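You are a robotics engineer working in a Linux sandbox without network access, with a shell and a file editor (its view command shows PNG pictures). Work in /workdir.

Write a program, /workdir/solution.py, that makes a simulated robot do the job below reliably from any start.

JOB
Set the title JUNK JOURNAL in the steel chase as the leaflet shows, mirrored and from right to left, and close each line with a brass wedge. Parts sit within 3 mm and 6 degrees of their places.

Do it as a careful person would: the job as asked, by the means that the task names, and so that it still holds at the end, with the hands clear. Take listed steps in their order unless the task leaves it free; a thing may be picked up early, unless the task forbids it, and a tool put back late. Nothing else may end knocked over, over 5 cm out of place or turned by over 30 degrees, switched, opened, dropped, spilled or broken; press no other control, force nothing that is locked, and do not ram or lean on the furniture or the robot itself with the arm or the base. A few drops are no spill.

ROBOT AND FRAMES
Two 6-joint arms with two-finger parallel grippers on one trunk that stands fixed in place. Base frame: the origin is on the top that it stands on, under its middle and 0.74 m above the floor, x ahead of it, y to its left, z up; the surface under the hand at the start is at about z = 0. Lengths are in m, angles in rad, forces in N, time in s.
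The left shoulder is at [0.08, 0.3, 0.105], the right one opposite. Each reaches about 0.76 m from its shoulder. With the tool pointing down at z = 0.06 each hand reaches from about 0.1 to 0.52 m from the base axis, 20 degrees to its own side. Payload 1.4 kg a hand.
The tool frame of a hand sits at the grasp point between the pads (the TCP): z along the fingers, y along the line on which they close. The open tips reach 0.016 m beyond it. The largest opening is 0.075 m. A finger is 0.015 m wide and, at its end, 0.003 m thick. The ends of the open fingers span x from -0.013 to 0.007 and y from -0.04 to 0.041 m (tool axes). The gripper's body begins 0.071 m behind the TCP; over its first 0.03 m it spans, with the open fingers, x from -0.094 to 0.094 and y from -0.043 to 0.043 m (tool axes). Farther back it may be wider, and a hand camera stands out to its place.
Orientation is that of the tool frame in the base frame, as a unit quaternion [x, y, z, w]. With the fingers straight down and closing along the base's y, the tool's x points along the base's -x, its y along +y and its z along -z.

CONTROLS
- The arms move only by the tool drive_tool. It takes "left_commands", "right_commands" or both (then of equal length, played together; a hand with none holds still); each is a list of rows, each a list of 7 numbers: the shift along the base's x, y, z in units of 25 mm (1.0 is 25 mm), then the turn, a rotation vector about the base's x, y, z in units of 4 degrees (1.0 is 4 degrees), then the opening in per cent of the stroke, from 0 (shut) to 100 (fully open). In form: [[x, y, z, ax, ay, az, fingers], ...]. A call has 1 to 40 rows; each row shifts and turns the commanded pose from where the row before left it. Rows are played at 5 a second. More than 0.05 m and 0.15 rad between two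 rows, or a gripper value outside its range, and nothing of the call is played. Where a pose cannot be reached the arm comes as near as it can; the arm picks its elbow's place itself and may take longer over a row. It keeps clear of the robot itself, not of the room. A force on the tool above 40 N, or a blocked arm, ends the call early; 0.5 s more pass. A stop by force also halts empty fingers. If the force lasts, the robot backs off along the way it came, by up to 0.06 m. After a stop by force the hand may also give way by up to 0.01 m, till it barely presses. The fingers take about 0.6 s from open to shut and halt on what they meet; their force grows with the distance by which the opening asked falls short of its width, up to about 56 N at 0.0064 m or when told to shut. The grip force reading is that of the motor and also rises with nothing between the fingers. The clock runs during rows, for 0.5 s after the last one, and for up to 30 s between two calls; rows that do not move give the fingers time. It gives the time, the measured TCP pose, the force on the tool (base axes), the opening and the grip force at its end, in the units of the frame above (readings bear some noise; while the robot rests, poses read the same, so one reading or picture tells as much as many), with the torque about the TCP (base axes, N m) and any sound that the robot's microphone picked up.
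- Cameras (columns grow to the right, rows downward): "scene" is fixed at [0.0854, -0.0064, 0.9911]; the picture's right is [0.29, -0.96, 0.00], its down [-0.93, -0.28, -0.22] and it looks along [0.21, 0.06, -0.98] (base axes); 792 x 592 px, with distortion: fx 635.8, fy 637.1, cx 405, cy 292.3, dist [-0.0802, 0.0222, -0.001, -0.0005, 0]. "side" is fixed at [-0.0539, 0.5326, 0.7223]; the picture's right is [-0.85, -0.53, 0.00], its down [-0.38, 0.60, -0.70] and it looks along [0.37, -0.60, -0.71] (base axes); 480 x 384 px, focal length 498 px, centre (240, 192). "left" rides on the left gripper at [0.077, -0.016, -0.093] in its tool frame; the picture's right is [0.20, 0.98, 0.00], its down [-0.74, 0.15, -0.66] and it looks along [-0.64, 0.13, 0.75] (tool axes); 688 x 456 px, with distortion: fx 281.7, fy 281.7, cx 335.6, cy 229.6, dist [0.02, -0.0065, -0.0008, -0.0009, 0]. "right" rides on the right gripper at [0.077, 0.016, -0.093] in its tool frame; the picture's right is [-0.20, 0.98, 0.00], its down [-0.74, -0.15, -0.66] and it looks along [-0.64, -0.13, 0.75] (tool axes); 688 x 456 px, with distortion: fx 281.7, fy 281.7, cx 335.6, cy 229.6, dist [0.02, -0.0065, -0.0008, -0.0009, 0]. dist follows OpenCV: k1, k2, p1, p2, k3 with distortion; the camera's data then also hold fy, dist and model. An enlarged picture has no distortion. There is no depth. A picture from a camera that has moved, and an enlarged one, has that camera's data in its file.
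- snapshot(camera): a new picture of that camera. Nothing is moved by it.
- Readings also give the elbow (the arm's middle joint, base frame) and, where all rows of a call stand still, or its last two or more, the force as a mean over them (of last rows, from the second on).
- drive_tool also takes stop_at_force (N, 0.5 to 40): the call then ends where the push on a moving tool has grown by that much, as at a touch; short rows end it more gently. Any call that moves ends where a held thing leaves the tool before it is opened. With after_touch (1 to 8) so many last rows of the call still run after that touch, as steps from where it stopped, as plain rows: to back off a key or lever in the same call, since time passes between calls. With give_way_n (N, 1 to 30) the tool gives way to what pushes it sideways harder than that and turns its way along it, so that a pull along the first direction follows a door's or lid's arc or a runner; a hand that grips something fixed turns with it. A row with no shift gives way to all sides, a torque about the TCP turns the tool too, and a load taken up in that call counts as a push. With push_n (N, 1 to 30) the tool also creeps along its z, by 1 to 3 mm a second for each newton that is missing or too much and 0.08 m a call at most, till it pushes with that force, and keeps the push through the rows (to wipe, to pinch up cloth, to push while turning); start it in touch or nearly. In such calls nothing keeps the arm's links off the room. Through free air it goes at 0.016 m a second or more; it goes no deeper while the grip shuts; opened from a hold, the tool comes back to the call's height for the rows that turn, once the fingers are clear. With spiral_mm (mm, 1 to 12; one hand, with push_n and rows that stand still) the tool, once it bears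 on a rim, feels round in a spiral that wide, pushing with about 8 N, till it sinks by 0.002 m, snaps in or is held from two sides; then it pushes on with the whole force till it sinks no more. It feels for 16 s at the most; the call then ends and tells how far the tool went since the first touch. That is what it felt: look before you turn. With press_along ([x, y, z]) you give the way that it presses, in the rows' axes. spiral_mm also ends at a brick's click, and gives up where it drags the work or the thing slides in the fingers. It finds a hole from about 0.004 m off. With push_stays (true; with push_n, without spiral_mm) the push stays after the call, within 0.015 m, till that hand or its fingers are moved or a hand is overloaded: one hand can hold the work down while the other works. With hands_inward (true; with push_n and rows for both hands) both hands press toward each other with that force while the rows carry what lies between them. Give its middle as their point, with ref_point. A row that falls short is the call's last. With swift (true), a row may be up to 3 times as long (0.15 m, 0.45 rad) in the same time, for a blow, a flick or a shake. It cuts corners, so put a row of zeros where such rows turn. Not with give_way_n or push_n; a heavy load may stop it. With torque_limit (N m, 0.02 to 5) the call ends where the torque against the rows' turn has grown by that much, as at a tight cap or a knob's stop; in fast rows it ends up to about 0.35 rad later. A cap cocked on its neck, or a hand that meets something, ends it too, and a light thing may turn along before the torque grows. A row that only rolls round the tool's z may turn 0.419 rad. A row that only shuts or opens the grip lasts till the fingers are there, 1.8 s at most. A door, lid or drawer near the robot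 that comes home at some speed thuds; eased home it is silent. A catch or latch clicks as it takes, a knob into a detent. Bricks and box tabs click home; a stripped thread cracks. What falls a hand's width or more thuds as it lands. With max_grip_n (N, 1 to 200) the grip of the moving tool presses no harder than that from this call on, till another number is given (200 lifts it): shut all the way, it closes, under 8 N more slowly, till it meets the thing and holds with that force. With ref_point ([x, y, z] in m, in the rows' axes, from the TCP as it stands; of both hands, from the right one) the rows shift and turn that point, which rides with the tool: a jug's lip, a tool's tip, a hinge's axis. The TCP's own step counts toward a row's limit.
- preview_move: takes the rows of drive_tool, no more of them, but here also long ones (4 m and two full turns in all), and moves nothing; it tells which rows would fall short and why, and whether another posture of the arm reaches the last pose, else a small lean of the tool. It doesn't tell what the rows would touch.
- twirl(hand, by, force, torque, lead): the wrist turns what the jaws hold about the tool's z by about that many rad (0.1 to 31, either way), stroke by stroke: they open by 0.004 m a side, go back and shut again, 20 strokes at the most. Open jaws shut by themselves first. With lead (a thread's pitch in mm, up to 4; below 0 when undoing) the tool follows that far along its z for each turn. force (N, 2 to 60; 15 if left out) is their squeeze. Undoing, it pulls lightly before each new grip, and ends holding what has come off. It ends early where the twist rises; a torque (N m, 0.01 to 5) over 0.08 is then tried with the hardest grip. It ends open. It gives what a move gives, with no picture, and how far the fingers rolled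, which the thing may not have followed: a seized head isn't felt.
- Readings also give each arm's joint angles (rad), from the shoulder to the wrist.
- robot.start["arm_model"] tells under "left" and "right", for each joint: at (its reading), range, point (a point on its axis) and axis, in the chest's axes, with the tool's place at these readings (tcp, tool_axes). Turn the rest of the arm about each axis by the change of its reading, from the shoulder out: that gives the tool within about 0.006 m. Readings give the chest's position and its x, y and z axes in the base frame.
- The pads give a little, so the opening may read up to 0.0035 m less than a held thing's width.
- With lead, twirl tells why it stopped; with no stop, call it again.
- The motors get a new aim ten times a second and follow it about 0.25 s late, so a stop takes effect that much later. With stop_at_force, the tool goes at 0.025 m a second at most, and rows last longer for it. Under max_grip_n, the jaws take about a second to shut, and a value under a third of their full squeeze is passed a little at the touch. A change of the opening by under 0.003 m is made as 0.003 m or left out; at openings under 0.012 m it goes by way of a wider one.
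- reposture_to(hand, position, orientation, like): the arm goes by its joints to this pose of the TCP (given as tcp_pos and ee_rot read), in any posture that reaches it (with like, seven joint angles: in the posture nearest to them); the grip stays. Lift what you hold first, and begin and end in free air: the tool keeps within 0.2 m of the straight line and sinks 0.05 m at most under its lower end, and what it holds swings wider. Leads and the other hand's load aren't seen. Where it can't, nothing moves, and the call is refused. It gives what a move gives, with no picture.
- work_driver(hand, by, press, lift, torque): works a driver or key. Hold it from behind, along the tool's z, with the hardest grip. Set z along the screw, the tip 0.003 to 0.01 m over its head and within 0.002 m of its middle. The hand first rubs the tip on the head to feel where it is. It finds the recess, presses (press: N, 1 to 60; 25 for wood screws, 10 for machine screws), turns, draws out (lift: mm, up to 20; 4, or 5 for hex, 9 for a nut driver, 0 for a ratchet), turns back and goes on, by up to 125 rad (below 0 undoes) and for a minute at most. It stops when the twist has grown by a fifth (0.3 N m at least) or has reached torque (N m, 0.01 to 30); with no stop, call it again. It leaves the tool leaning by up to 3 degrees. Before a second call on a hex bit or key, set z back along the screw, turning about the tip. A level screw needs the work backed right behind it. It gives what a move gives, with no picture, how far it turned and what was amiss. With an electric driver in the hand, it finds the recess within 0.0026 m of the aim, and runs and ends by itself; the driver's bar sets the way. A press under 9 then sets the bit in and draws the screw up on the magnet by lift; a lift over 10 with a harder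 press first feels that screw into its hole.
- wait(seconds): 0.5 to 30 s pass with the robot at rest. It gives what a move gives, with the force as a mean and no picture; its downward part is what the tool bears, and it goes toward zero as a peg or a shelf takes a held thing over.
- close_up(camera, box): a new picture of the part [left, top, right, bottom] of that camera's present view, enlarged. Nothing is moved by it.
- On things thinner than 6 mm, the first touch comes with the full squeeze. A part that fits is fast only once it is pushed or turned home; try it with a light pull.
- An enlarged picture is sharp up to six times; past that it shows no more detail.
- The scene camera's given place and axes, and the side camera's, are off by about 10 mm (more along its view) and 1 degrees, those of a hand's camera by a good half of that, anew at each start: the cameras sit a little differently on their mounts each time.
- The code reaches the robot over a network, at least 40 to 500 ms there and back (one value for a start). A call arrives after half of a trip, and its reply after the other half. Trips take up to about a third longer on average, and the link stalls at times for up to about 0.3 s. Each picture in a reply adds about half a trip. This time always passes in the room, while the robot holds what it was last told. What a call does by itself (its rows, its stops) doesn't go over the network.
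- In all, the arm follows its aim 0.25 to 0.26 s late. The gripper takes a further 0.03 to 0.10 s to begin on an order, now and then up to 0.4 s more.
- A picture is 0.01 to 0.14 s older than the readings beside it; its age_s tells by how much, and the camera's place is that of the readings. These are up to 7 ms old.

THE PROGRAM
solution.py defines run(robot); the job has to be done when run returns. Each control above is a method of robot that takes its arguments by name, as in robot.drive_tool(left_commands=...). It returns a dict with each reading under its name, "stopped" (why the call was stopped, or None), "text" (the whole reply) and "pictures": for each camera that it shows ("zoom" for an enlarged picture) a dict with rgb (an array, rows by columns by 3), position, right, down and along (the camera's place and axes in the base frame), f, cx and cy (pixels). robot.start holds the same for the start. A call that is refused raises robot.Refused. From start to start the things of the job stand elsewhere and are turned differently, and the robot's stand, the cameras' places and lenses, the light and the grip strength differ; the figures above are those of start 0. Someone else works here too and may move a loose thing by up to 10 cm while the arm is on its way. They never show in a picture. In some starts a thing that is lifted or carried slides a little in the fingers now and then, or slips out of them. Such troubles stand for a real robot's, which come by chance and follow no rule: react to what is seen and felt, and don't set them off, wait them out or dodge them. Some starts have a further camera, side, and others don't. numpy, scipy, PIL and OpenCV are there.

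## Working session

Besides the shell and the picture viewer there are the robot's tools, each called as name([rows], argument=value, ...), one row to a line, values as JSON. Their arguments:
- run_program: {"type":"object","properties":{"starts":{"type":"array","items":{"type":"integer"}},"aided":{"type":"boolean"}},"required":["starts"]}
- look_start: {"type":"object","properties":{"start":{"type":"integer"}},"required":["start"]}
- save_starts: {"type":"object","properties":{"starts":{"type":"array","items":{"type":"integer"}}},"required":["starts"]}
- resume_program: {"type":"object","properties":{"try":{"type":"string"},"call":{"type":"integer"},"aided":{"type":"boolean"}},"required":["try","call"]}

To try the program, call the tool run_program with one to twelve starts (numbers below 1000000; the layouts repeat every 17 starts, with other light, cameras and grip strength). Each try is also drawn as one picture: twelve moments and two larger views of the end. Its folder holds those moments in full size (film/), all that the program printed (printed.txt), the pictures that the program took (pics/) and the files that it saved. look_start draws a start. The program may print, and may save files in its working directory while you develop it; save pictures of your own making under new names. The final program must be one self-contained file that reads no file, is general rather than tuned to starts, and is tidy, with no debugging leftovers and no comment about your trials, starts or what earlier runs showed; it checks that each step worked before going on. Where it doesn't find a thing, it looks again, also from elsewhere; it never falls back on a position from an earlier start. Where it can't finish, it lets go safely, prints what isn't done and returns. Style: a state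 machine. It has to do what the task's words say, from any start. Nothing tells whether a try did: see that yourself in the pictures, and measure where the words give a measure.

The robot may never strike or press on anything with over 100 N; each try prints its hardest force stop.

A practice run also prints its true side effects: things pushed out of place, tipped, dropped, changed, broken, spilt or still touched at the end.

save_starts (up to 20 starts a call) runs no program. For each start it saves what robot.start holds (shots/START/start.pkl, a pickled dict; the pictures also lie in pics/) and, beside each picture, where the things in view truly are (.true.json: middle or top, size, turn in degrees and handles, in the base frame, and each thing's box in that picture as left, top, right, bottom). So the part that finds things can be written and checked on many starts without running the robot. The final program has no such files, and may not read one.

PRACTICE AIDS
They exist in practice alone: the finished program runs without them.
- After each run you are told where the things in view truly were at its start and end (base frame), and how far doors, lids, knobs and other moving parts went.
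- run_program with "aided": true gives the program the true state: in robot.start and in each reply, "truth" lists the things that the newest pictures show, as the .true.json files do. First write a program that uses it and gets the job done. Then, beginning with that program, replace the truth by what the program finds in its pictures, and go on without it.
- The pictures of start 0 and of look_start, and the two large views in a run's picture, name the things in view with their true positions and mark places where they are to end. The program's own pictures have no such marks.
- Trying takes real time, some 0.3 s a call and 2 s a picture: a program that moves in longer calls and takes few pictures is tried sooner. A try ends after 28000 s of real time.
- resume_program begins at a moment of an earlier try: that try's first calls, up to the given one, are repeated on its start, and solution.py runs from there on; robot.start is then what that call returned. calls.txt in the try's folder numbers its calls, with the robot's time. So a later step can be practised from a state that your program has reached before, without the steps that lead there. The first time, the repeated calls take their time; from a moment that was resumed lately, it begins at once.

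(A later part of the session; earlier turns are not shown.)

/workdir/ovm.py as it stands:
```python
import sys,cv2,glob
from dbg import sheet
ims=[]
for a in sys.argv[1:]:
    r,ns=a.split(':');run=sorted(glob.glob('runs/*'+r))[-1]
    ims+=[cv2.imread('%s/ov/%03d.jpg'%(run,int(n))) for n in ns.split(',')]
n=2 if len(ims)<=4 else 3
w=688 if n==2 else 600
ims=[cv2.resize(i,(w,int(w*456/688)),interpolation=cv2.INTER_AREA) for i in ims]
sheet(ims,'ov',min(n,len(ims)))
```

View /workdir/pics/ov.png

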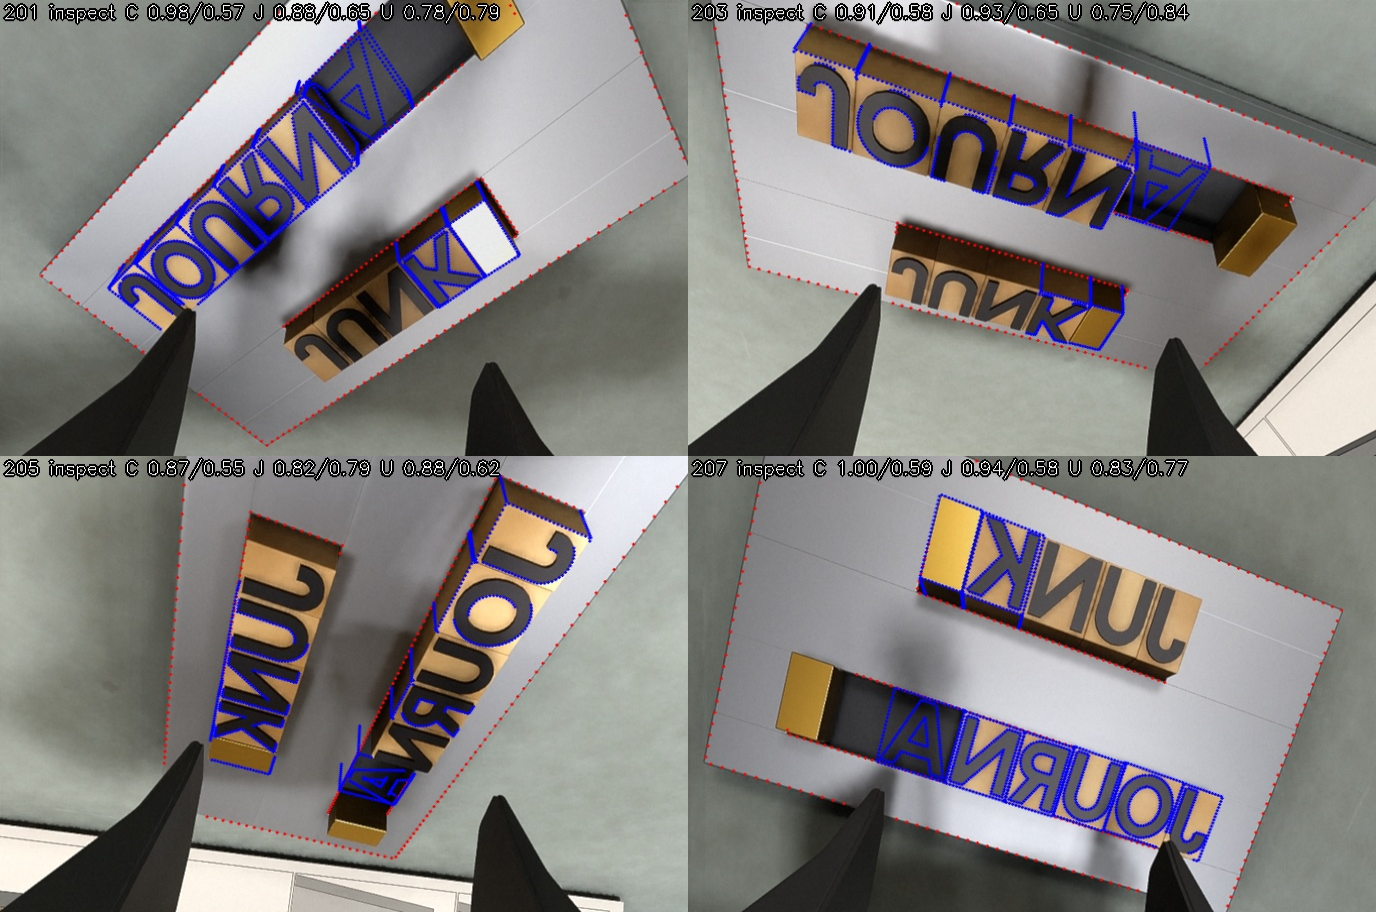

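```bash
cd /workdir && grep -E "PLAN|PRINT|== survey|LOOSE" runs/023_start128/log.txt | cut -c1-250 | awk '!/LOOSE/ || $2!=p || NR%12==0 {print} {p=$2}' | head -60
```

```text
  31.5 == survey 0 right cpu 3 call 14
 148.1 LOOSE L0(483,-183,0|-16) J0(295,-153,0|-15) K0(332,-232,0|15) R0(517,-301,0|165) W0(169,-588,0|57) W0(226,-640,0|132) U0(510,-416,0|-123) J0(306,-638,0|49) N0(219,-522,0|71) L0(501,-583,0|124) U0(377,-566,0|-89) O0(312,-706,0|78) A0(271,-403,0
 331.3 LOOSE L0(483,-183,0|-16) J0(295,-153,0|-15) K0(332,-232,0|15) R0(517,-301,0|165) W0(169,-588,0|57) W0(226,-640,0|132) U0(510,-416,0|-123) J0(306,-638,0|49) N0(219,-522,0|71) L0(501,-583,0|124) U0(377,-566,0|-89) O0(312,-706,0|78) A0(271,-403,0
 457.6 LOOSE L0(483,-183,0|-16) J0(295,-153,0|-15) K0(332,-232,0|15) R0(517,-301,0|165) W0(169,-588,0|57) W0(226,-640,0|132) U0(510,-416,0|-123) J0(306,-638,0|49) N0(219,-522,0|71) L0(501,-583,0|124) U0(377,-566,0|-89) O0(312,-706,0|78) A0(271,-403,0
 482.6 PLAN J right cost 0.0 final from [ 305.9 -637.5    0.     0.     0.    49.2] hold [  -0.5    0.   -26.2   -0.    -0.  -180. ] open 41
 537.6 PLAN U right cost 0.1 final from [ 376.7 -566.1    0.     0.     0.   -89. ] hold [  4.5   0.  -27.1   0.  -10.    0. ] open 41
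 591.0 PLAN N right cost 0.1 final from [ 218.7 -521.7    0.     0.     0.    71.6] hold [  -1.1    0.   -26.2   -0.    -0.  -180. ] open 41
 636.7 PLAN K right cost 0.1 final from [ 331.9 -232.     0.     0.     0.    15.7] hold [  3.9   0.  -27.1   0.  -10.    0. ] open 41
 674.7 PLAN W right cost 0.0 final from [ 225.8 -639.9    0.     0.     0.   132.6] hold [   0.5    0.   -26.2   -0.    -0.  -180. ] open 41
 749.3 PLAN J right cost 0.4 final from [ 295.2 -153.1    0.     0.     0.   -15.8] hold [  6.3   0.  -27.1   0.  -10.    0. ] open 41
 808.6 PLAN O right cost 0.4 final from [ 312.  -706.4    0.    -0.    -0.  -101.2] hold [  5.2   0.  -27.4   0.  -20.    0. ] open 41
 850.9 PLAN U right cost 0.8 final from [ 510.2 -416.1    0.    -0.    -0.  -123.9] hold [  -3.1    0.   -27.1  -15.7   -0.  -179.3] open 41
 902.9 PLAN R right cost 0.1 final from [ 517.4 -301.2    0.     0.     0.   165.7] hold [  -2.5    0.   -27.1  -15.7   -0.  -179.3] open 41
 966.7 PRINT choose: no N is in reach
 966.7 == survey 9 right cpu 207 call 491
1077.9 LOOSE L0(483,-183,0|-16) W0(169,-588,0|57) L0(500,-584,0|124) A0(271,-403,0|-63) missing {'N': 1} leads [[438.0, -43.0], [235.0, -881.0], [490.0, -18.0]]
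1265.4 LOOSE L0(483,-183,0|-16) W0(169,-588,0|57) L0(500,-584,0|124) A0(271,-403,0|-63) missing {'N': 1} leads [[598.0, -393.0], [605.0, -426.0], [420.0, -196.0]]
1370.2 LOOSE L0(483,-183,0|-16) W0(169,-588,0|57) L0(500,-584,0|124) A0(271,-403,0|-63) missing {'N': 1} leads [[605.0, -228.0], [613.0, -613.0], [200.0, -196.0]]
1401.1 PRINT choose: no N is in reach
1401.1 == survey 9 right cpu 374 call 713
1418.4 LOOSE L0(483,-183,0|-16) W0(169,-588,0|57) N0(501,-584,0|125) A0(271,-403,0|-63) missing {} leads [[435.0, -43.0], [235.0, -881.0], [490.0, -18.0]]
1418.4 PLAN N right cost 0.8 final from [ 500.8 -584.1    0.     0.     0.   -55. ] hold [  7.3   0.  -27.2   0.  -30.    0. ] open 41
1512.6 PLAN A right cost 0.0 final from [ 271.2 -403.2    0.     0.     0.   -63.9] hold [  3.    0.  -26.2   0.    0.    0. ] open 41
1558.3 PLAN L right cost 0.2 final from [ 482.7 -183.3    0.     0.     0.   -16.9] hold [  5.7   0.  -27.1   0.  -10.    0. ] open 41
1598.2 PLAN W right cost 0.1 final from [ 169.3 -587.7    0.     0.     0.    57.7] hold [   0.5    0.   -26.2   -0.    -0.  -180. ] open 41
1672.4 PRINT Both lines are set and wedged.
```

```bash
cd /workdir && awk '$1>960 && $1<1260' runs/023_start115/log.txt | grep -E "PLAN|PRINT|seating|held|==|settle" | grep -v -E "== (approach|grasp|recover)"| cut -c1-170 | head -90
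```

```text
 966.9    settle err [ 0.8  0.8  1.8  0.1 -0.1 -0.3] F [0.6 0.3 0.9]
 970.5    settle err [ 0.4 -0.3 -0.7  0.1  0.1  0.1] F [ 0.8 -0.4 -0.5]
 972.3 == carry 12 right cpu 64 call 480
 978.7 held [-0.8  0.3 -0.7  0.  -0.3 -0. ] kept 0.94/0.52 best 0.94  open 24.5 TRUE wed [0.314, -0.037, 0.054] yaw -179.0 tilt 1
 978.7 == line_up 12 right cpu 65 call 484
 985.5    settle err [-0.8 -0.6 -1.9  0.2  0.3 -0.1] F [-0.3  0.2 -0.1]
 985.5 held [-0.8  0.3 -0.7  0.  -0.3 -0. ] kept 0.81/0.53 TRUE wed [0.315, -0.036, 0.029] yaw -178.0 tilt 1
 985.5 seating [-73.3 -30.5  17.2  -0.2  -0.2   0.4] aim [-71.8 -30.5  19.5]
 989.7    settle err [-2.3 -1.2 -2.1  0.2  0.4 -0.1] F [-0.6  0.2  0.1]
 989.7 held [-0.8  0.3 -0.7  0.  -0.3 -0. ] kept 0.82/0.53 TRUE wed [0.314, -0.037, 0.029] yaw -179.0 tilt 1
 989.7 seating [-74.4 -31.3  17.3  -0.3   0.3   0.1] aim [-71.8 -30.5  19.5]
 993.8    settle err [-0.6  0.1 -0.8  0.   0.1  0.2] F [1.3 0.4 0.1]
 993.8 held [-0.8  0.3 -0.7  0.  -0.3 -0. ] kept 0.88/0.54 TRUE wed [0.317, -0.037, 0.03] yaw -179.0 tilt 0
 993.8 seating [-71.5 -31.4  18.6   0.    0.1  -0.3] aim [-71.8 -30.5  19.5]
 997.7    settle err [ 0.1 -0.1 -1.4  0.3  0.1 -0. ] F [0.6 0.7 0. ]
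 997.7 held [-0.8  0.3 -0.7  0.  -0.3 -0. ] kept 0.86/0.53 TRUE wed [0.316, -0.036, 0.03] yaw -179.0 tilt 1
 997.7 seating [-71.9 -30.7  17.8  -0.2   0.1  -0.2] aim [-71.8 -30.5  19.5]
 997.7 == lower 12 right cpu 66 call 492
1002.6    settle err [ 0.8  1.1  2.9 -0.1 -0.2 -0.1] F [-0.2 -0.9  0.1]
1002.6 held [-0.8  0.3 -0.7  0.  -0.3 -0. ] kept 0.93/0.34 TRUE wed [0.317, -0.036, 0.022] yaw -179.0 tilt 0
1002.6 seating [-70.4 -29.7  10.3   0.1  -0.3   0.1] aim [-71.5 -30.5   7. ]
1002.6 == slide_home 12 right cpu 67 call 494
1006.8    settle err [ 1.4  0.8  1.6  0.  -0.3  0.1] F [-0.9 -0.8 -1.5]
1006.8 held [-0.8  0.3 -0.7  0.  -0.3 -0. ] kept 0.67/0.11 TRUE wed [0.318, -0.036, 0.02] yaw -179.0 tilt 0
1006.8 seating [-69.9 -29.7   8.7  -0.   -0.3  -0.1] aim [-71.5 -30.5   7. ]
1011.1    settle err [ 2.2  1.1  1.5 -0.1 -0.6  0.1] F [ 1.6  0.4 -0.3]
1011.1 held [-0.8  0.3 -0.7  0.  -0.3 -0. ] kept 0.72/0.11 TRUE wed [0.318, -0.036, 0.02] yaw -179.0 tilt 0
1011.1 seating [-69.8 -29.7   8.    0.   -0.6  -0.2] aim [-72.6 -30.5   6.6]
1015.4    settle err [ 3.5  0.7  1.2 -0.  -0.8  0.1] F [-0.7 -1.2 -0.7]
1015.4 held [-0.8  0.3 -0.7  0.  -0.3 -0. ] kept 0.67/0.11 TRUE wed [0.318, -0.036, 0.02] yaw -179.0 tilt 1
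1015.4 seating [-69.6 -29.7   8.1   0.1  -0.9  -0.2] aim [-73.6 -30.5   6.6]
1019.7    settle err [ 4.5  1.1  1.4  0.1 -1.2  0.3] F [ 0.7 -0.3 -0.8]
1019.7 held [-0.8  0.3 -0.7  0.  -0.3 -0. ] kept 0.78/0.11 TRUE wed [0.318, -0.036, 0.02] yaw -179.0 tilt 1
1019.7 seating [-69.7 -29.7   8.   -0.1  -1.2  -0.2] aim [-74.7 -30.5   6.5]
1019.7 PRINT slide_home: the part doesn't go home
1021.6 == carry 12 right cpu 68 call 503
1024.0 held [-0.8  0.3 -0.7  0.  -0.4 -0.1] kept 0.92/0.52 best 0.92  open 24.5 TRUE wed [0.315, -0.038, 0.058] yaw -179.0 tilt 1
1024.0 == line_up 12 right cpu 69 call 507
1030.7    settle err [-0.7  1.5  1.5 -0.2 -0.2 -0.2] F [ 1.   0.5 -0.3]
1030.7 held [-0.8  0.3 -0.7  0.  -0.4 -0.1] kept 0.75/0.52 TRUE wed [0.316, -0.034, 0.032] yaw -178.0 tilt 0
1030.7 seating [-72.1 -27.9  20.2   0.2  -0.4   0.6] aim [-71.8 -30.5  19.5]
1034.9    settle err [-0.6  0.6 -0.  -0.1  0.  -0.2] F [ 0.4 -1.  -1.9]
1034.9 held [-0.8  0.3 -0.7  0.  -0.4 -0.1] kept 0.82/0.53 TRUE wed [0.316, -0.036, 0.031] yaw -179.0 tilt 0
1034.9 seating [-72.1 -30.2  19.3   0.1  -0.1   0.3] aim [-71.8 -30.5  19.5]
1034.9 == lower 12 right cpu 70 call 511
1039.9    settle err [ 1.8  1.5  8.  -0.6 -0.6  0.4] F [-1.1 -0.7  2.1]
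1039.9 held [-0.8  0.3 -0.7  0.  -0.4 -0.1] kept 0.93/0.52 TRUE wed [0.318, -0.034, 0.027] yaw -179.0 tilt 1
1039.9 seating [-70.  -28.2  15.3   0.7  -0.6  -0. ] aim [-71.5 -30.5   7. ]
1039.9 PRINT lower: the part doesn't enter the slot
1041.8 == carry 12 right cpu 70 call 514
1044.4 held [-0.8  0.3 -0.7  0.1 -0.5 -0.1] kept 0.93/0.53 best 0.93  open 24.5 TRUE wed [0.316, -0.036, 0.057] yaw -179.0 tilt 0
1044.4 == line_up 12 right cpu 71 call 518
1051.1    settle err [-0.1 -1.   0.9  0.1  0.1  0.1] F [-0.8 -0.9 -1.3]
1051.1 held [-0.8  0.3 -0.7  0.1 -0.5 -0.1] kept 0.83/0.53 TRUE wed [0.317, -0.037, 0.031] yaw -179.0 tilt 0
1051.1 seating [-71.6 -30.8  19.9  -0.1  -0.2   0. ] aim [-71.8 -30.5  19.5]
1051.1 == lower 12 right cpu 71 call 520
1056.0    settle err [ 1.9  1.8  7.7 -0.6 -0.7  0.3] F [-0.6 -0.2  2.7]
1056.0 held [-0.8  0.3 -0.7  0.1 -0.5 -0.1] kept 0.98/0.49 TRUE wed [0.318, -0.034, 0.027] yaw -179.0 tilt 1
1056.0 seating [-69.5 -28.2  15.4   0.5  -0.8   0.1] aim [-71.5 -30.5   7. ]
1056.0 PRINT lower: the part doesn't enter the slot
1058.0 == put_aside 12 right cpu 72 call 523
1058.0 == set_down 12 right cpu 72 call 523
1063.0 held [-0. -0. -0.  0.  0. -0.] kept 0.96/0.52 best 0.96  open 24.5 TRUE wed [0.252, -0.136, 0.059] yaw 121.0 tilt 0
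1069.4    settle err [ 1.   1.6  1.7 -0.  -0.2  0.2] F [0.3 0.5 0.4]
1073.0 == inspect 12 right cpu 72 call 531
1096.3 == choose 12 right cpu 75 call 545
1105.3 PLAN W left cost 0.4 final from [ 249.6 -144.     0.1   -0.     0.9  -59.7] hold [  7.4   0.  -27.4   0.  -20.    0. ] open 41
1123.3    settle err [-0.8 -0.5  1.4  0.  -0.1 -0.4] F [0.  0.5 0.8]
1125.0 == carry 12 left cpu 76 call 555
1129.8 held [-0.5 -0.5  1.1  0.   0.1 -0. ] kept 0.81/0.62 best 0.81  open 24.5 TRUE wed [0.31, -0.04, 0.052] yaw -179.0 tilt 0
1129.8 == line_up 12 left cpu 76 call 559
1136.3    settle err [-1.8 -0.6 -1.2 -0.1  0.1  0.1] F [ 0.4 -0.1 -0.9]
1136.3 held [-0.5 -0.5  1.1  0.   0.1 -0. ] kept 0.77/0.64 TRUE wed [0.315, -0.035, 0.031] yaw -179.0 tilt 1
1136.3 seating [-72.7 -29.2  19.   -0.   -0.2  -0. ] aim [-71.8 -29.9  19.5]
1140.5    settle err [-1.2  1.5 -1.9 -0.3  0.3 -0. ] F [ 0.1 -0.6 -0.3]
1140.5 held [-0.5 -0.5  1.1  0.   0.1 -0. ] kept 0.77/0.64 TRUE wed [0.314, -0.035, 0.029] yaw -179.0 tilt 1
1140.5 seating [-73.5 -28.8  17.5   0.3   0.3   0. ] aim [-71.8 -29.9  19.5]
1144.7    settle err [-0.5  0.  -1.7 -0.2  0.1  0.2] F [-0.9  0.9 -1. ]
1144.7 held [-0.5 -0.5  1.1  0.   0.1 -0. ] kept 0.76/0.64 TRUE wed [0.315, -0.035, 0.03] yaw -179.0 tilt 1
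1144.7 seating [-72.6 -29.5  17.9   0.2   0.2  -0.1] aim [-71.8 -29.9  19.5]
1144.7 == lower 12 left cpu 78 call 565
1149.8    settle err [ 1.5 -0.5  2.1  0.3 -0.4 -0.2] F [ 1.3 -1.3 -0.5]
1149.8 held [-0.5 -0.5  1.1  0.   0.1 -0. ] kept 0.55/0.45 TRUE wed [0.318, -0.036, 0.021] yaw -179.0 tilt 1
1149.8 seating [-69.2 -30.5   9.   -0.3  -0.4   0.1] aim [-71.5 -29.9   7. ]
1149.8 == slide_home 12 left cpu 78 call 567
1154.2    settle err [ 1.6 -0.6 -0.4  0.2 -0.6 -0.3] F [ 0.3  1.3 -0.3]
1154.2 held [-0.5 -0.5  1.1  0.   0.1 -0. ] kept 0.80/0.14 TRUE wed [0.318, -0.036, 0.019] yaw -178.0 tilt 1
1154.2 seating [-68.9 -30.3   6.8  -0.2  -0.6   0.4] aim [-71.5 -29.9   7. ]
1158.5    settle err [ 3.6 -0.2 -0.8  0.1 -0.8 -0.3] F [ 0.3  0.  -1.3]
1158.5 held [-0.5 -0.5  1.1  0.   0.1 -0. ] kept 0.82/0.15 TRUE wed [0.318, -0.036, 0.019] yaw -179.0 tilt 1
```

```bash
cd /workdir && awk '$1>100 && $1<200' runs/023_start122/log.txt | grep -E "PLAN|PRINT|part|LOOSE|==|pic" | cut -c1-200 | head -50; echo; awk '$1>770 && $1<830' runs/023_start124/log.txt | grep -E "PLAN|PRINT|part|LOOSE|==|pic" | cut -c1-200 | head -30; echo;  awk '$1>840 && $1<890' runs/023_start127/log.txt | grep -E "PLAN|PRINT|part|LOOSE|==|pic" | cut -c1-200 | head -30
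```

```text
 103.3    pic 34 grasp J 0.80/1.00 call 54
 103.3 part [349.   74.    0.4   0.2   0.9  49.5] hold err [-1.1  0.1  1.  -0.2  0.2 -0.5] TRUE  j  [0.34, 0.071, 0.012] yaw 49.0 tilt 0
 105.2 == carry 0 left cpu 20 call 55
 108.4 PRINT carry: stopped in row 5 (left hand): the held thing left the tool; the commanded pose is now the measured one
 108.4 == recover 0 left cpu 20 call 57
 109.8 == inspect 0 left cpu 20 call 58
 109.8 == survey 0 left cpu 20 call 58
 116.3    pic 35 survey C 0.99/1.00 call 60
 116.3    pic 36 survey  call 61
 116.3    pic 37 survey W 0.62/1.00 J 0.34/1.00 call 62
 116.3    pic 38 survey W 0.64/1.00 L 0.32/1.00 call 63
 116.3    pic 39 survey W 0.39/1.00 J 0.25/1.00 call 64
 116.3    pic 40 survey W 0.50/1.00 call 65
 116.3    pic 41 survey W 0.55/1.00 J 0.38/1.00 call 66
 116.3    pic 42 survey W 0.45/0.82 L 0.40/0.83 call 67
 116.3    pic 43 survey W 0.54/1.00 J 0.22/1.00 call 68
 116.3    pic 44 survey W 0.35/1.00 call 69
 116.3    pic 45 survey W 0.44/1.00 J 0.29/1.00 call 70
 116.3    pic 46 survey C 1.00/1.00 call 71
 116.3    pic 47 survey  call 72
 116.3    pic 48 survey W 0.66/1.18 J 0.42/0.87 call 73
 116.3    pic 49 survey W 0.55/1.00 call 74
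 116.3    pic 50 survey W 0.60/1.00 J 0.50/1.00 call 75
 116.3    pic 51 survey W 0.46/0.75 L 0.25/1.00 call 76
 116.3    pic 52 survey W 0.65/0.79 J 0.33/1.00 call 77
 116.3    pic 53 survey W 0.70/1.26 L 0.30/0.86 call 78
 116.3    pic 54 survey W 0.39/1.00 L 0.27/1.00 call 79
 116.3    pic 55 survey W 0.76/1.32 J 0.55/1.00 call 80
 116.3    pic 56 survey W 0.75/1.00 L 0.49/1.00 call 81
 116.3    pic 57 survey W 0.61/1.32 call 82
 116.3    pic 58 survey W 0.59/1.00 L 0.44/1.00 call 83
 116.3    pic 59 survey W 0.46/1.00 J 0.26/1.00 call 84
 116.3 LOOSE W0(245,-158,0|127) W0(275,-386,0|153) J0(565,79,0|72) L0(185,-111,0|88) N0(483,-264,0|2) O0(482,-328,0|74) R0(184,-60,0|-32) U0(375,-244,0|128) N0(396,-298,0|41) K0(485,-78,0|111) A0(496,
 116.3 == choose 0 left cpu 35 call 84
 116.3 == examine 0 left cpu 35 call 84
 143.5    pic 60 examine  call 87
 143.5    pic 61 examine J 0.98/1.00 W 0.67/1.00 call 88
 143.5 LOOSE W0(245,-158,0|127) W0(275,-386,0|153) J0(565,79,0|72) L0(185,-111,0|88) N0(483,-264,0|2) O0(482,-328,0|74) R0(184,-60,0|-32) U0(375,-244,0|128) N0(396,-298,0|41) K0(485,-78,0|111) A0(496,
 143.5 == choose 0 left cpu 36 call 88
 143.5 PLAN J left cost 1.2 final from [344.   61.9  -1.2  -0.2   0.3  38.5] hold [  7.3   0.  -27.2   0.  -30.    0. ] open 41
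 143.5 == approach 0 left cpu 37 call 90
 148.7    pic 62 approach J 0.91/1.00 call 92
 148.7 part [344.7  63.5   0.1  -0.1   0.7  38.4] hold err [-22.1  -0.3 -42.6   0.2  -0.1  -0.7] TRUE  j  [0.336, 0.061, 0.012] yaw 38.0 tilt 0
 148.7 == grasp 0 left cpu 37 call 92
 155.5 PRINT grasp: J isn't where it was seen
 155.5    pic 63 grasp J 0.59/1.00 call 95
 155.5 == survey 0 left cpu 37 call 95
 164.3    pic 64 survey C 0.99/1.00 call 98
 164.3    pic 65 survey  call 99
 164.3    pic 66 survey W 0.56/1.00 J 0.37/1.16 call 100

 776.6 PLAN N right cost 0.5 final from [472.8 -29.5   0.   -0.   -0.  -96.8] hold [  -5.1    0.   -27.4  -31.3   -0.  -177.3] open 41
 776.6 == approach 9 right cpu 51 call 386
 784.9    pic 166 approach N 0.84/1.00 call 388
 784.9 part [480.9 -40.6  -0.4   0.1   0.4 -98.2] hold err [-23.    7.4 -46.2   0.2   0.4  -0.7] TRUE  n  [0.484, -0.028, 0.012] yaw -96.0 tilt 0
 784.9 == grasp 9 right cpu 51 call 388
 791.6 PRINT grasp: N isn't where it was seen
 791.6    pic 167 grasp N 0.01/0.96 call 391
 791.6 == survey 9 right cpu 52 call 391
 802.1    pic 168 survey C 1.00/0.79 call 394
 802.1    pic 169 survey  call 395
 802.1    pic 170 survey A 0.96/1.00 W 0.72/1.00 call 396
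 802.1    pic 171 survey N 0.98/1.00 J 0.62/1.00 call 397
 802.1 LOOSE W0(339,-175,0|44) A0(497,-136,0|71) L0(240,-72,0|0) N0(518,27,0|80) missing {} leads [[481.0, -41.0], [200.0, -11.0], [200.0, -231.0]]
 802.1 == choose 9 right cpu 53 call 397
 802.1 PLAN N left cost 4.0 detour to [250.   27.3   0.    0.    0.  150. ] from [518.3  27.3   0.   -0.   -0.  -99.1] hold [ -0.   -7.3 -27.2 -23.5 -23.5 -87.8] open 38
 802.1 == approach 9 left cpu 54 call 399
 813.4    pic 172 approach N 0.90/1.00 call 401
 813.4 part [520.   28.7  -1.2  -0.4   0.2 -99. ] hold err [-24.6   0.3 -45.7  -0.2  -0.6  -0.5] TRUE  n  [0.52, 0.041, 0.012] yaw -97.0 tilt 0
 813.4 == grasp 9 left cpu 54 call 401
 820.4    pic 173 grasp N 0.80/1.00 call 404
 820.4 part [521.5  28.7   0.1  -0.7   0.3 -98.9] hold err [ 0.8  0.5 -0.5 -0.2 -0.6  0.1] TRUE  n  [0.52, 0.041, 0.012] yaw -97.0 tilt 0
 822.3 == set_down 9 left cpu 54 call 405
 829.3    pic 174 set_down hN 0.79/0.58 call 408

 841.4    pic 201 line_up C 0.95/0.24 O 0.93/0.23 call 457
 841.4 == lower 11 left cpu 65 call 457
 846.3    pic 202 lower C 0.91/0.22 U 0.76/0.29 call 459
 846.3 == release 11 left cpu 65 call 459
 850.0    pic 203 release C 0.96/0.32 A 0.86/0.72 call 462
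 850.0 == choose 12 left cpu 65 call 462
 850.0 PLAN W left cost 0.4 final from [295.9 426.6   0.    0.    0.    1.2] hold [  7.4   0.  -27.4   0.  -20.    0. ] open 41
 850.0 == approach 12 left cpu 66 call 464
 856.6 PRINT approach: W isn't where it was seen
 856.6    pic 204 approach W 0.58/1.00 call 467
 856.6 == survey 12 left cpu 66 call 467
 860.8    pic 205 survey C 0.71/0.66 call 469
 860.8    pic 206 survey  call 470
 860.8 LOOSE W0(114,-18,0|1) missing {} leads [[296.0, 427.0], [200.0, -18.0], [200.0, -238.0]]
 860.8 == choose 12 left cpu 66 call 470
 860.8 PLAN W left cost 0.4 final from [ 114.1  -18.2    0.    -0.    -0.  -178.9] hold [  7.4   0.  -27.4   0.  -20.    0. ] open 41
 860.8 == approach 12 left cpu 66 call 472
 869.4    pic 207 approach W 0.92/1.00 call 474
 869.4 part [ 106.   -24.8    1.3   -1.    -0.2 -176.4] hold err [ -6.2  -5.5 -51.1   0.5   0.9   1.8] TRUE wed [0.098, -0.022, 0.011] yaw -179.0 tilt 0
 869.4 == grasp 12 left cpu 66 call 474
 875.9    pic 208 grasp W 0.89/1.00 call 477
 875.9 part [ 106.2  -24.6    1.7    0.1   -0.  -176.7] hold err [ 0.8 -0.1 -0.4 -0.1 -0.8 -0. ] TRUE wed [0.098, -0.022, 0.011] yaw -179.0 tilt 0
 877.6 == carry 12 left cpu 66 call 478
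 883.5    pic 209 carry C 0.99/0.41 K 0.77/0.71 call 481
 883.5    pic 210 carry hW 0.97/0.56 call 482
 883.5 == line_up 12 left cpu 67 call 482
```

```bash
cd /workdir && for a in "124 300 345" "129 815 840" "123 630 650" "126 505 525" "127 520 540" "116 660 677" "113 265 283"; do set -- $a; echo "== $1"; awk -v a=$2 -v b=$3 '$1>a && $1<b' runs/023_start$1/log.txt | grep -E "PRINT|seating|settle|held" | cut -c1-150 | tail -7; done
```

```text
== 124
 333.5 held [-1.9  0.3 -1.4 -0.  -0.4  0. ] kept 0.71/0.54 TRUE  n  [0.398, 0.005, 0.032] yaw 92.0 tilt 0
 333.5 seating [-5.3 30.6 20.7  0.4  0.3  0.2] aim [-4.6 30.  19.5]
 338.8    settle err [ 2.2  4.8  8.3  1.  -1.3 -0.3] F [0.2 0.4 2.6]
 338.8 held [-1.9  0.3 -1.4 -0.  -0.4  0. ] kept 0.67/0.53 TRUE  n  [0.4, 0.006, 0.028] yaw 92.0 tilt 1
 338.8 seating [-6.1 32.2 16.2  1.1  1.4  0.2] aim [-0.6 29.9  7. ]
 338.8 PRINT lower: the part doesn't enter the slot
 343.0 held [-1.9  0.3 -1.4 -0.  -0.4 -0. ] kept 0.73/0.66 best 0.73  open 24.2 TRUE  n  [0.399, 0.005, 0.063] yaw 92.0 tilt 1
== 129
 831.4    settle err [ 1.2  0.1 -0.4  0.  -0.1 -0. ] F [ 0.2 -0.1 -1. ]
 831.4 held [ 1.7 -0.3  1.3  0.   0.2 -0. ] kept 0.68/0.67 TRUE  n  [0.336, 0.013, 0.031] yaw 93.0 tilt 0
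 831.4 seating [-12.6 -29.7  18.6   0.1   0.    0. ] aim [-15.1 -30.5  19.5]
 836.1    settle err [-0.4 -0.  -0.1  0.1  0.2  0.1] F [ 0.  -0.7 -0.6]
 836.1 held [ 1.7 -0.3  1.3  0.   0.2 -0. ] kept 0.68/0.67 TRUE  n  [0.334, 0.015, 0.032] yaw 92.0 tilt 1
 836.1 seating [-14.4 -31.7  19.3   0.    0.1  -0.3] aim [-15.1 -30.5  19.5]
 836.1 PRINT line_up: the part doesn't come in line with the slot
== 123
 643.0    settle err [ 0.1  0.  -0.6 -0.1 -0.   0. ] F [-0.8  0.1 -1.1]
 643.0 held [-0.3 -0.1  1.7  0.  -0.1 -0. ] kept 0.98/0.32 TRUE wed [0.371, -0.261, 0.031] yaw 81.0 tilt 1
 643.0 seating [-72.3 -30.6  19.   -0.2   0.1  -0. ] aim [-71.8 -30.6  19.5]
 647.7    settle err [ 1.6 -0.7  7.1  1.1 -0.2  0. ] F [-0.8  0.6  1.8]
 647.7 held [-0.3 -0.1  1.7  0.  -0.1 -0. ] kept 1.00/0.24 TRUE wed [0.373, -0.262, 0.027] yaw 81.0 tilt 2
 647.7 seating [-72.4 -28.3  14.3   1.1   0.3   0. ] aim [-71.5 -30.6   7. ]
 647.7 PRINT lower: the part doesn't enter the slot
== 126
 517.9    settle err [ 0.6 -0.1 -0.   0.1 -0.  -0.1] F [ 0.3  0.3 -0.3]
 517.9 held [-1.5 -0.1 -0.3 -0.   0.1  0. ] kept 0.84/0.49 TRUE  r  [0.348, -0.253, 0.03] yaw -89.0 tilt 2
 517.9 seating [  5.6 -30.3  19.1   0.7   0.3   0. ] aim [  5.4 -30.6  19.5]
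 523.4    settle err [ 2.2  2.5  9.2  0.9 -0.7 -0.2] F [-0.3  0.2  5.7]
 523.4 held [-1.5 -0.1 -0.3 -0.   0.1  0. ] kept 0.79/0.42 TRUE  r  [0.35, -0.253, 0.027] yaw -89.0 tilt 2
 523.4 seating [  6.  -27.8  16.4   1.1   0.7   0.1] aim [  9.4 -30.6   7. ]
 523.4 PRINT lower: the part doesn't enter the slot
== 127
 533.8    settle err [0.  0.  0.5 0.  0.1 0. ] F [-0.4  0.2  0.8]
 533.8 held [-0.3  0.2  0.  -0.   0.  -0. ] kept 0.71/0.59 TRUE  j  [0.304, -0.094, 0.031] yaw -89.0 tilt 1
 533.8 seating [ 66.7 -29.8  19.7   0.   -0.1  -0.1] aim [ 66.2 -30.6  19.5]
 538.5    settle err [ 2.4  4.1  8.6  1.2 -0.9 -0.2] F [-0.6 -0.1  3.5]
 538.5 held [-0.3  0.2  0.  -0.   0.  -0. ] kept 0.74/0.59 TRUE  j  [0.306, -0.093, 0.027] yaw -88.0 tilt 2
 538.5 seating [ 65.  -28.   15.9   1.3   0.9   0.3] aim [ 70.2 -30.6   7. ]
 538.5 PRINT lower: the part doesn't enter the slot
== 116
 670.4    settle err [-0.6  0.2 -0.5 -0.4  0.1 -0.1] F [-1.   0.7 -1.3]
 670.4 held [ 0.2 -0.1  0.7  0.   0.8 -0. ] kept 0.75/0.58 TRUE  r  [0.349, -0.337, 0.03] yaw -87.0 tilt 1
 670.4 seating [  4.4 -31.2  19.1  -0.1  -0.1   0.1] aim [  5.4 -30.6  19.5]
 675.7    settle err [ 3.1  2.2  8.9  1.1  0.  -0.1] F [-1.7 -0.2  3.7]
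 675.7 held [ 0.2 -0.1  0.7  0.   0.8 -0. ] kept 0.81/0.54 TRUE  r  [0.354, -0.339, 0.027] yaw -86.0 tilt 2
 675.7 seating [  6.3 -26.7  16.    1.3  -0.1   0.4] aim [  9.4 -30.6   7. ]
 675.7 PRINT lower: the part doesn't enter the slot
== 113
 276.8    settle err [-0.3  0.2 -1.5 -0.1 -0.1  0.1] F [-0.7  0.2 -1.1]
 276.8 held [ 0.  -0.2  0.9  0.   0.1 -0. ] kept 1.00/0.31 TRUE wed [0.415, -0.272, 0.03] yaw -88.0 tilt 1
 276.8 seating [-40.1  29.5  18.1  -0.2   0.1  -0.2] aim [-40.   29.9  19.5]
 281.7    settle err [-1.1 -0.5  8.   0.3  0.3  0.2] F [-0.2 -0.1  2.8]
 281.7 held [ 0.  -0.2  0.9  0.   0.1 -0. ] kept 0.98/0.32 TRUE wed [0.414, -0.273, 0.027] yaw -87.0 tilt 0
 281.7 seating [-39.6  28.4  15.5   0.4  -0.3  -0.1] aim [-40.   29.9   7. ]
 281.7 PRINT lower: the part doesn't enter the slot
```

```bash
cd /workdir && for k in W "[JUNKORAL]"; do for st in approach grasp; do echo -n "$k $st: "; cat runs/02[03]_*/log.txt | grep -E "pic [0-9]+ $st $k " | awk '{print $6}' | cut -d/ -f1 | sort -n | awk '{a[NR]=$1} END{print NR, a[1],a[2],a[3],a[4],a[5],a[6],a[7],a[8],"p10",a[int(NR/10)],"med",a[int(NR/2)]}'; done; done; grep -n "survey W 0.[789]" runs/023_start127/log.txt | head; python ovm.py start127:204 start122:62,63 start128:16
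```

```text
W approach: 70 0.31 0.58 0.74 0.74 0.78 0.80 0.83 0.83 p10 0.83 med 0.90
W grasp: 130 0.50 0.78 0.80 0.81 0.81 0.82 0.83 0.83 p10 0.86 med 0.94
[JUNKORAL] approach: 332 0.00 0.00 0.01 0.02 0.02 0.04 0.04 0.05 p10 0.68 med 0.90
[JUNKORAL] grasp: 417 0.01 0.59 0.65 0.69 0.69 0.70 0.72 0.72 p10 0.80 med 0.88
23:  40.0    pic 14 survey W 0.99/1.00 L 0.32/1.00 call 22
51:  40.0    pic 42 survey W 0.88/1.00 J 0.44/1.00 call 50
53:  40.0    pic 44 survey W 0.74/1.00 L 0.29/1.00 call 52
57:  40.0    pic 48 survey W 0.73/0.66 J 0.37/0.89 call 56
```

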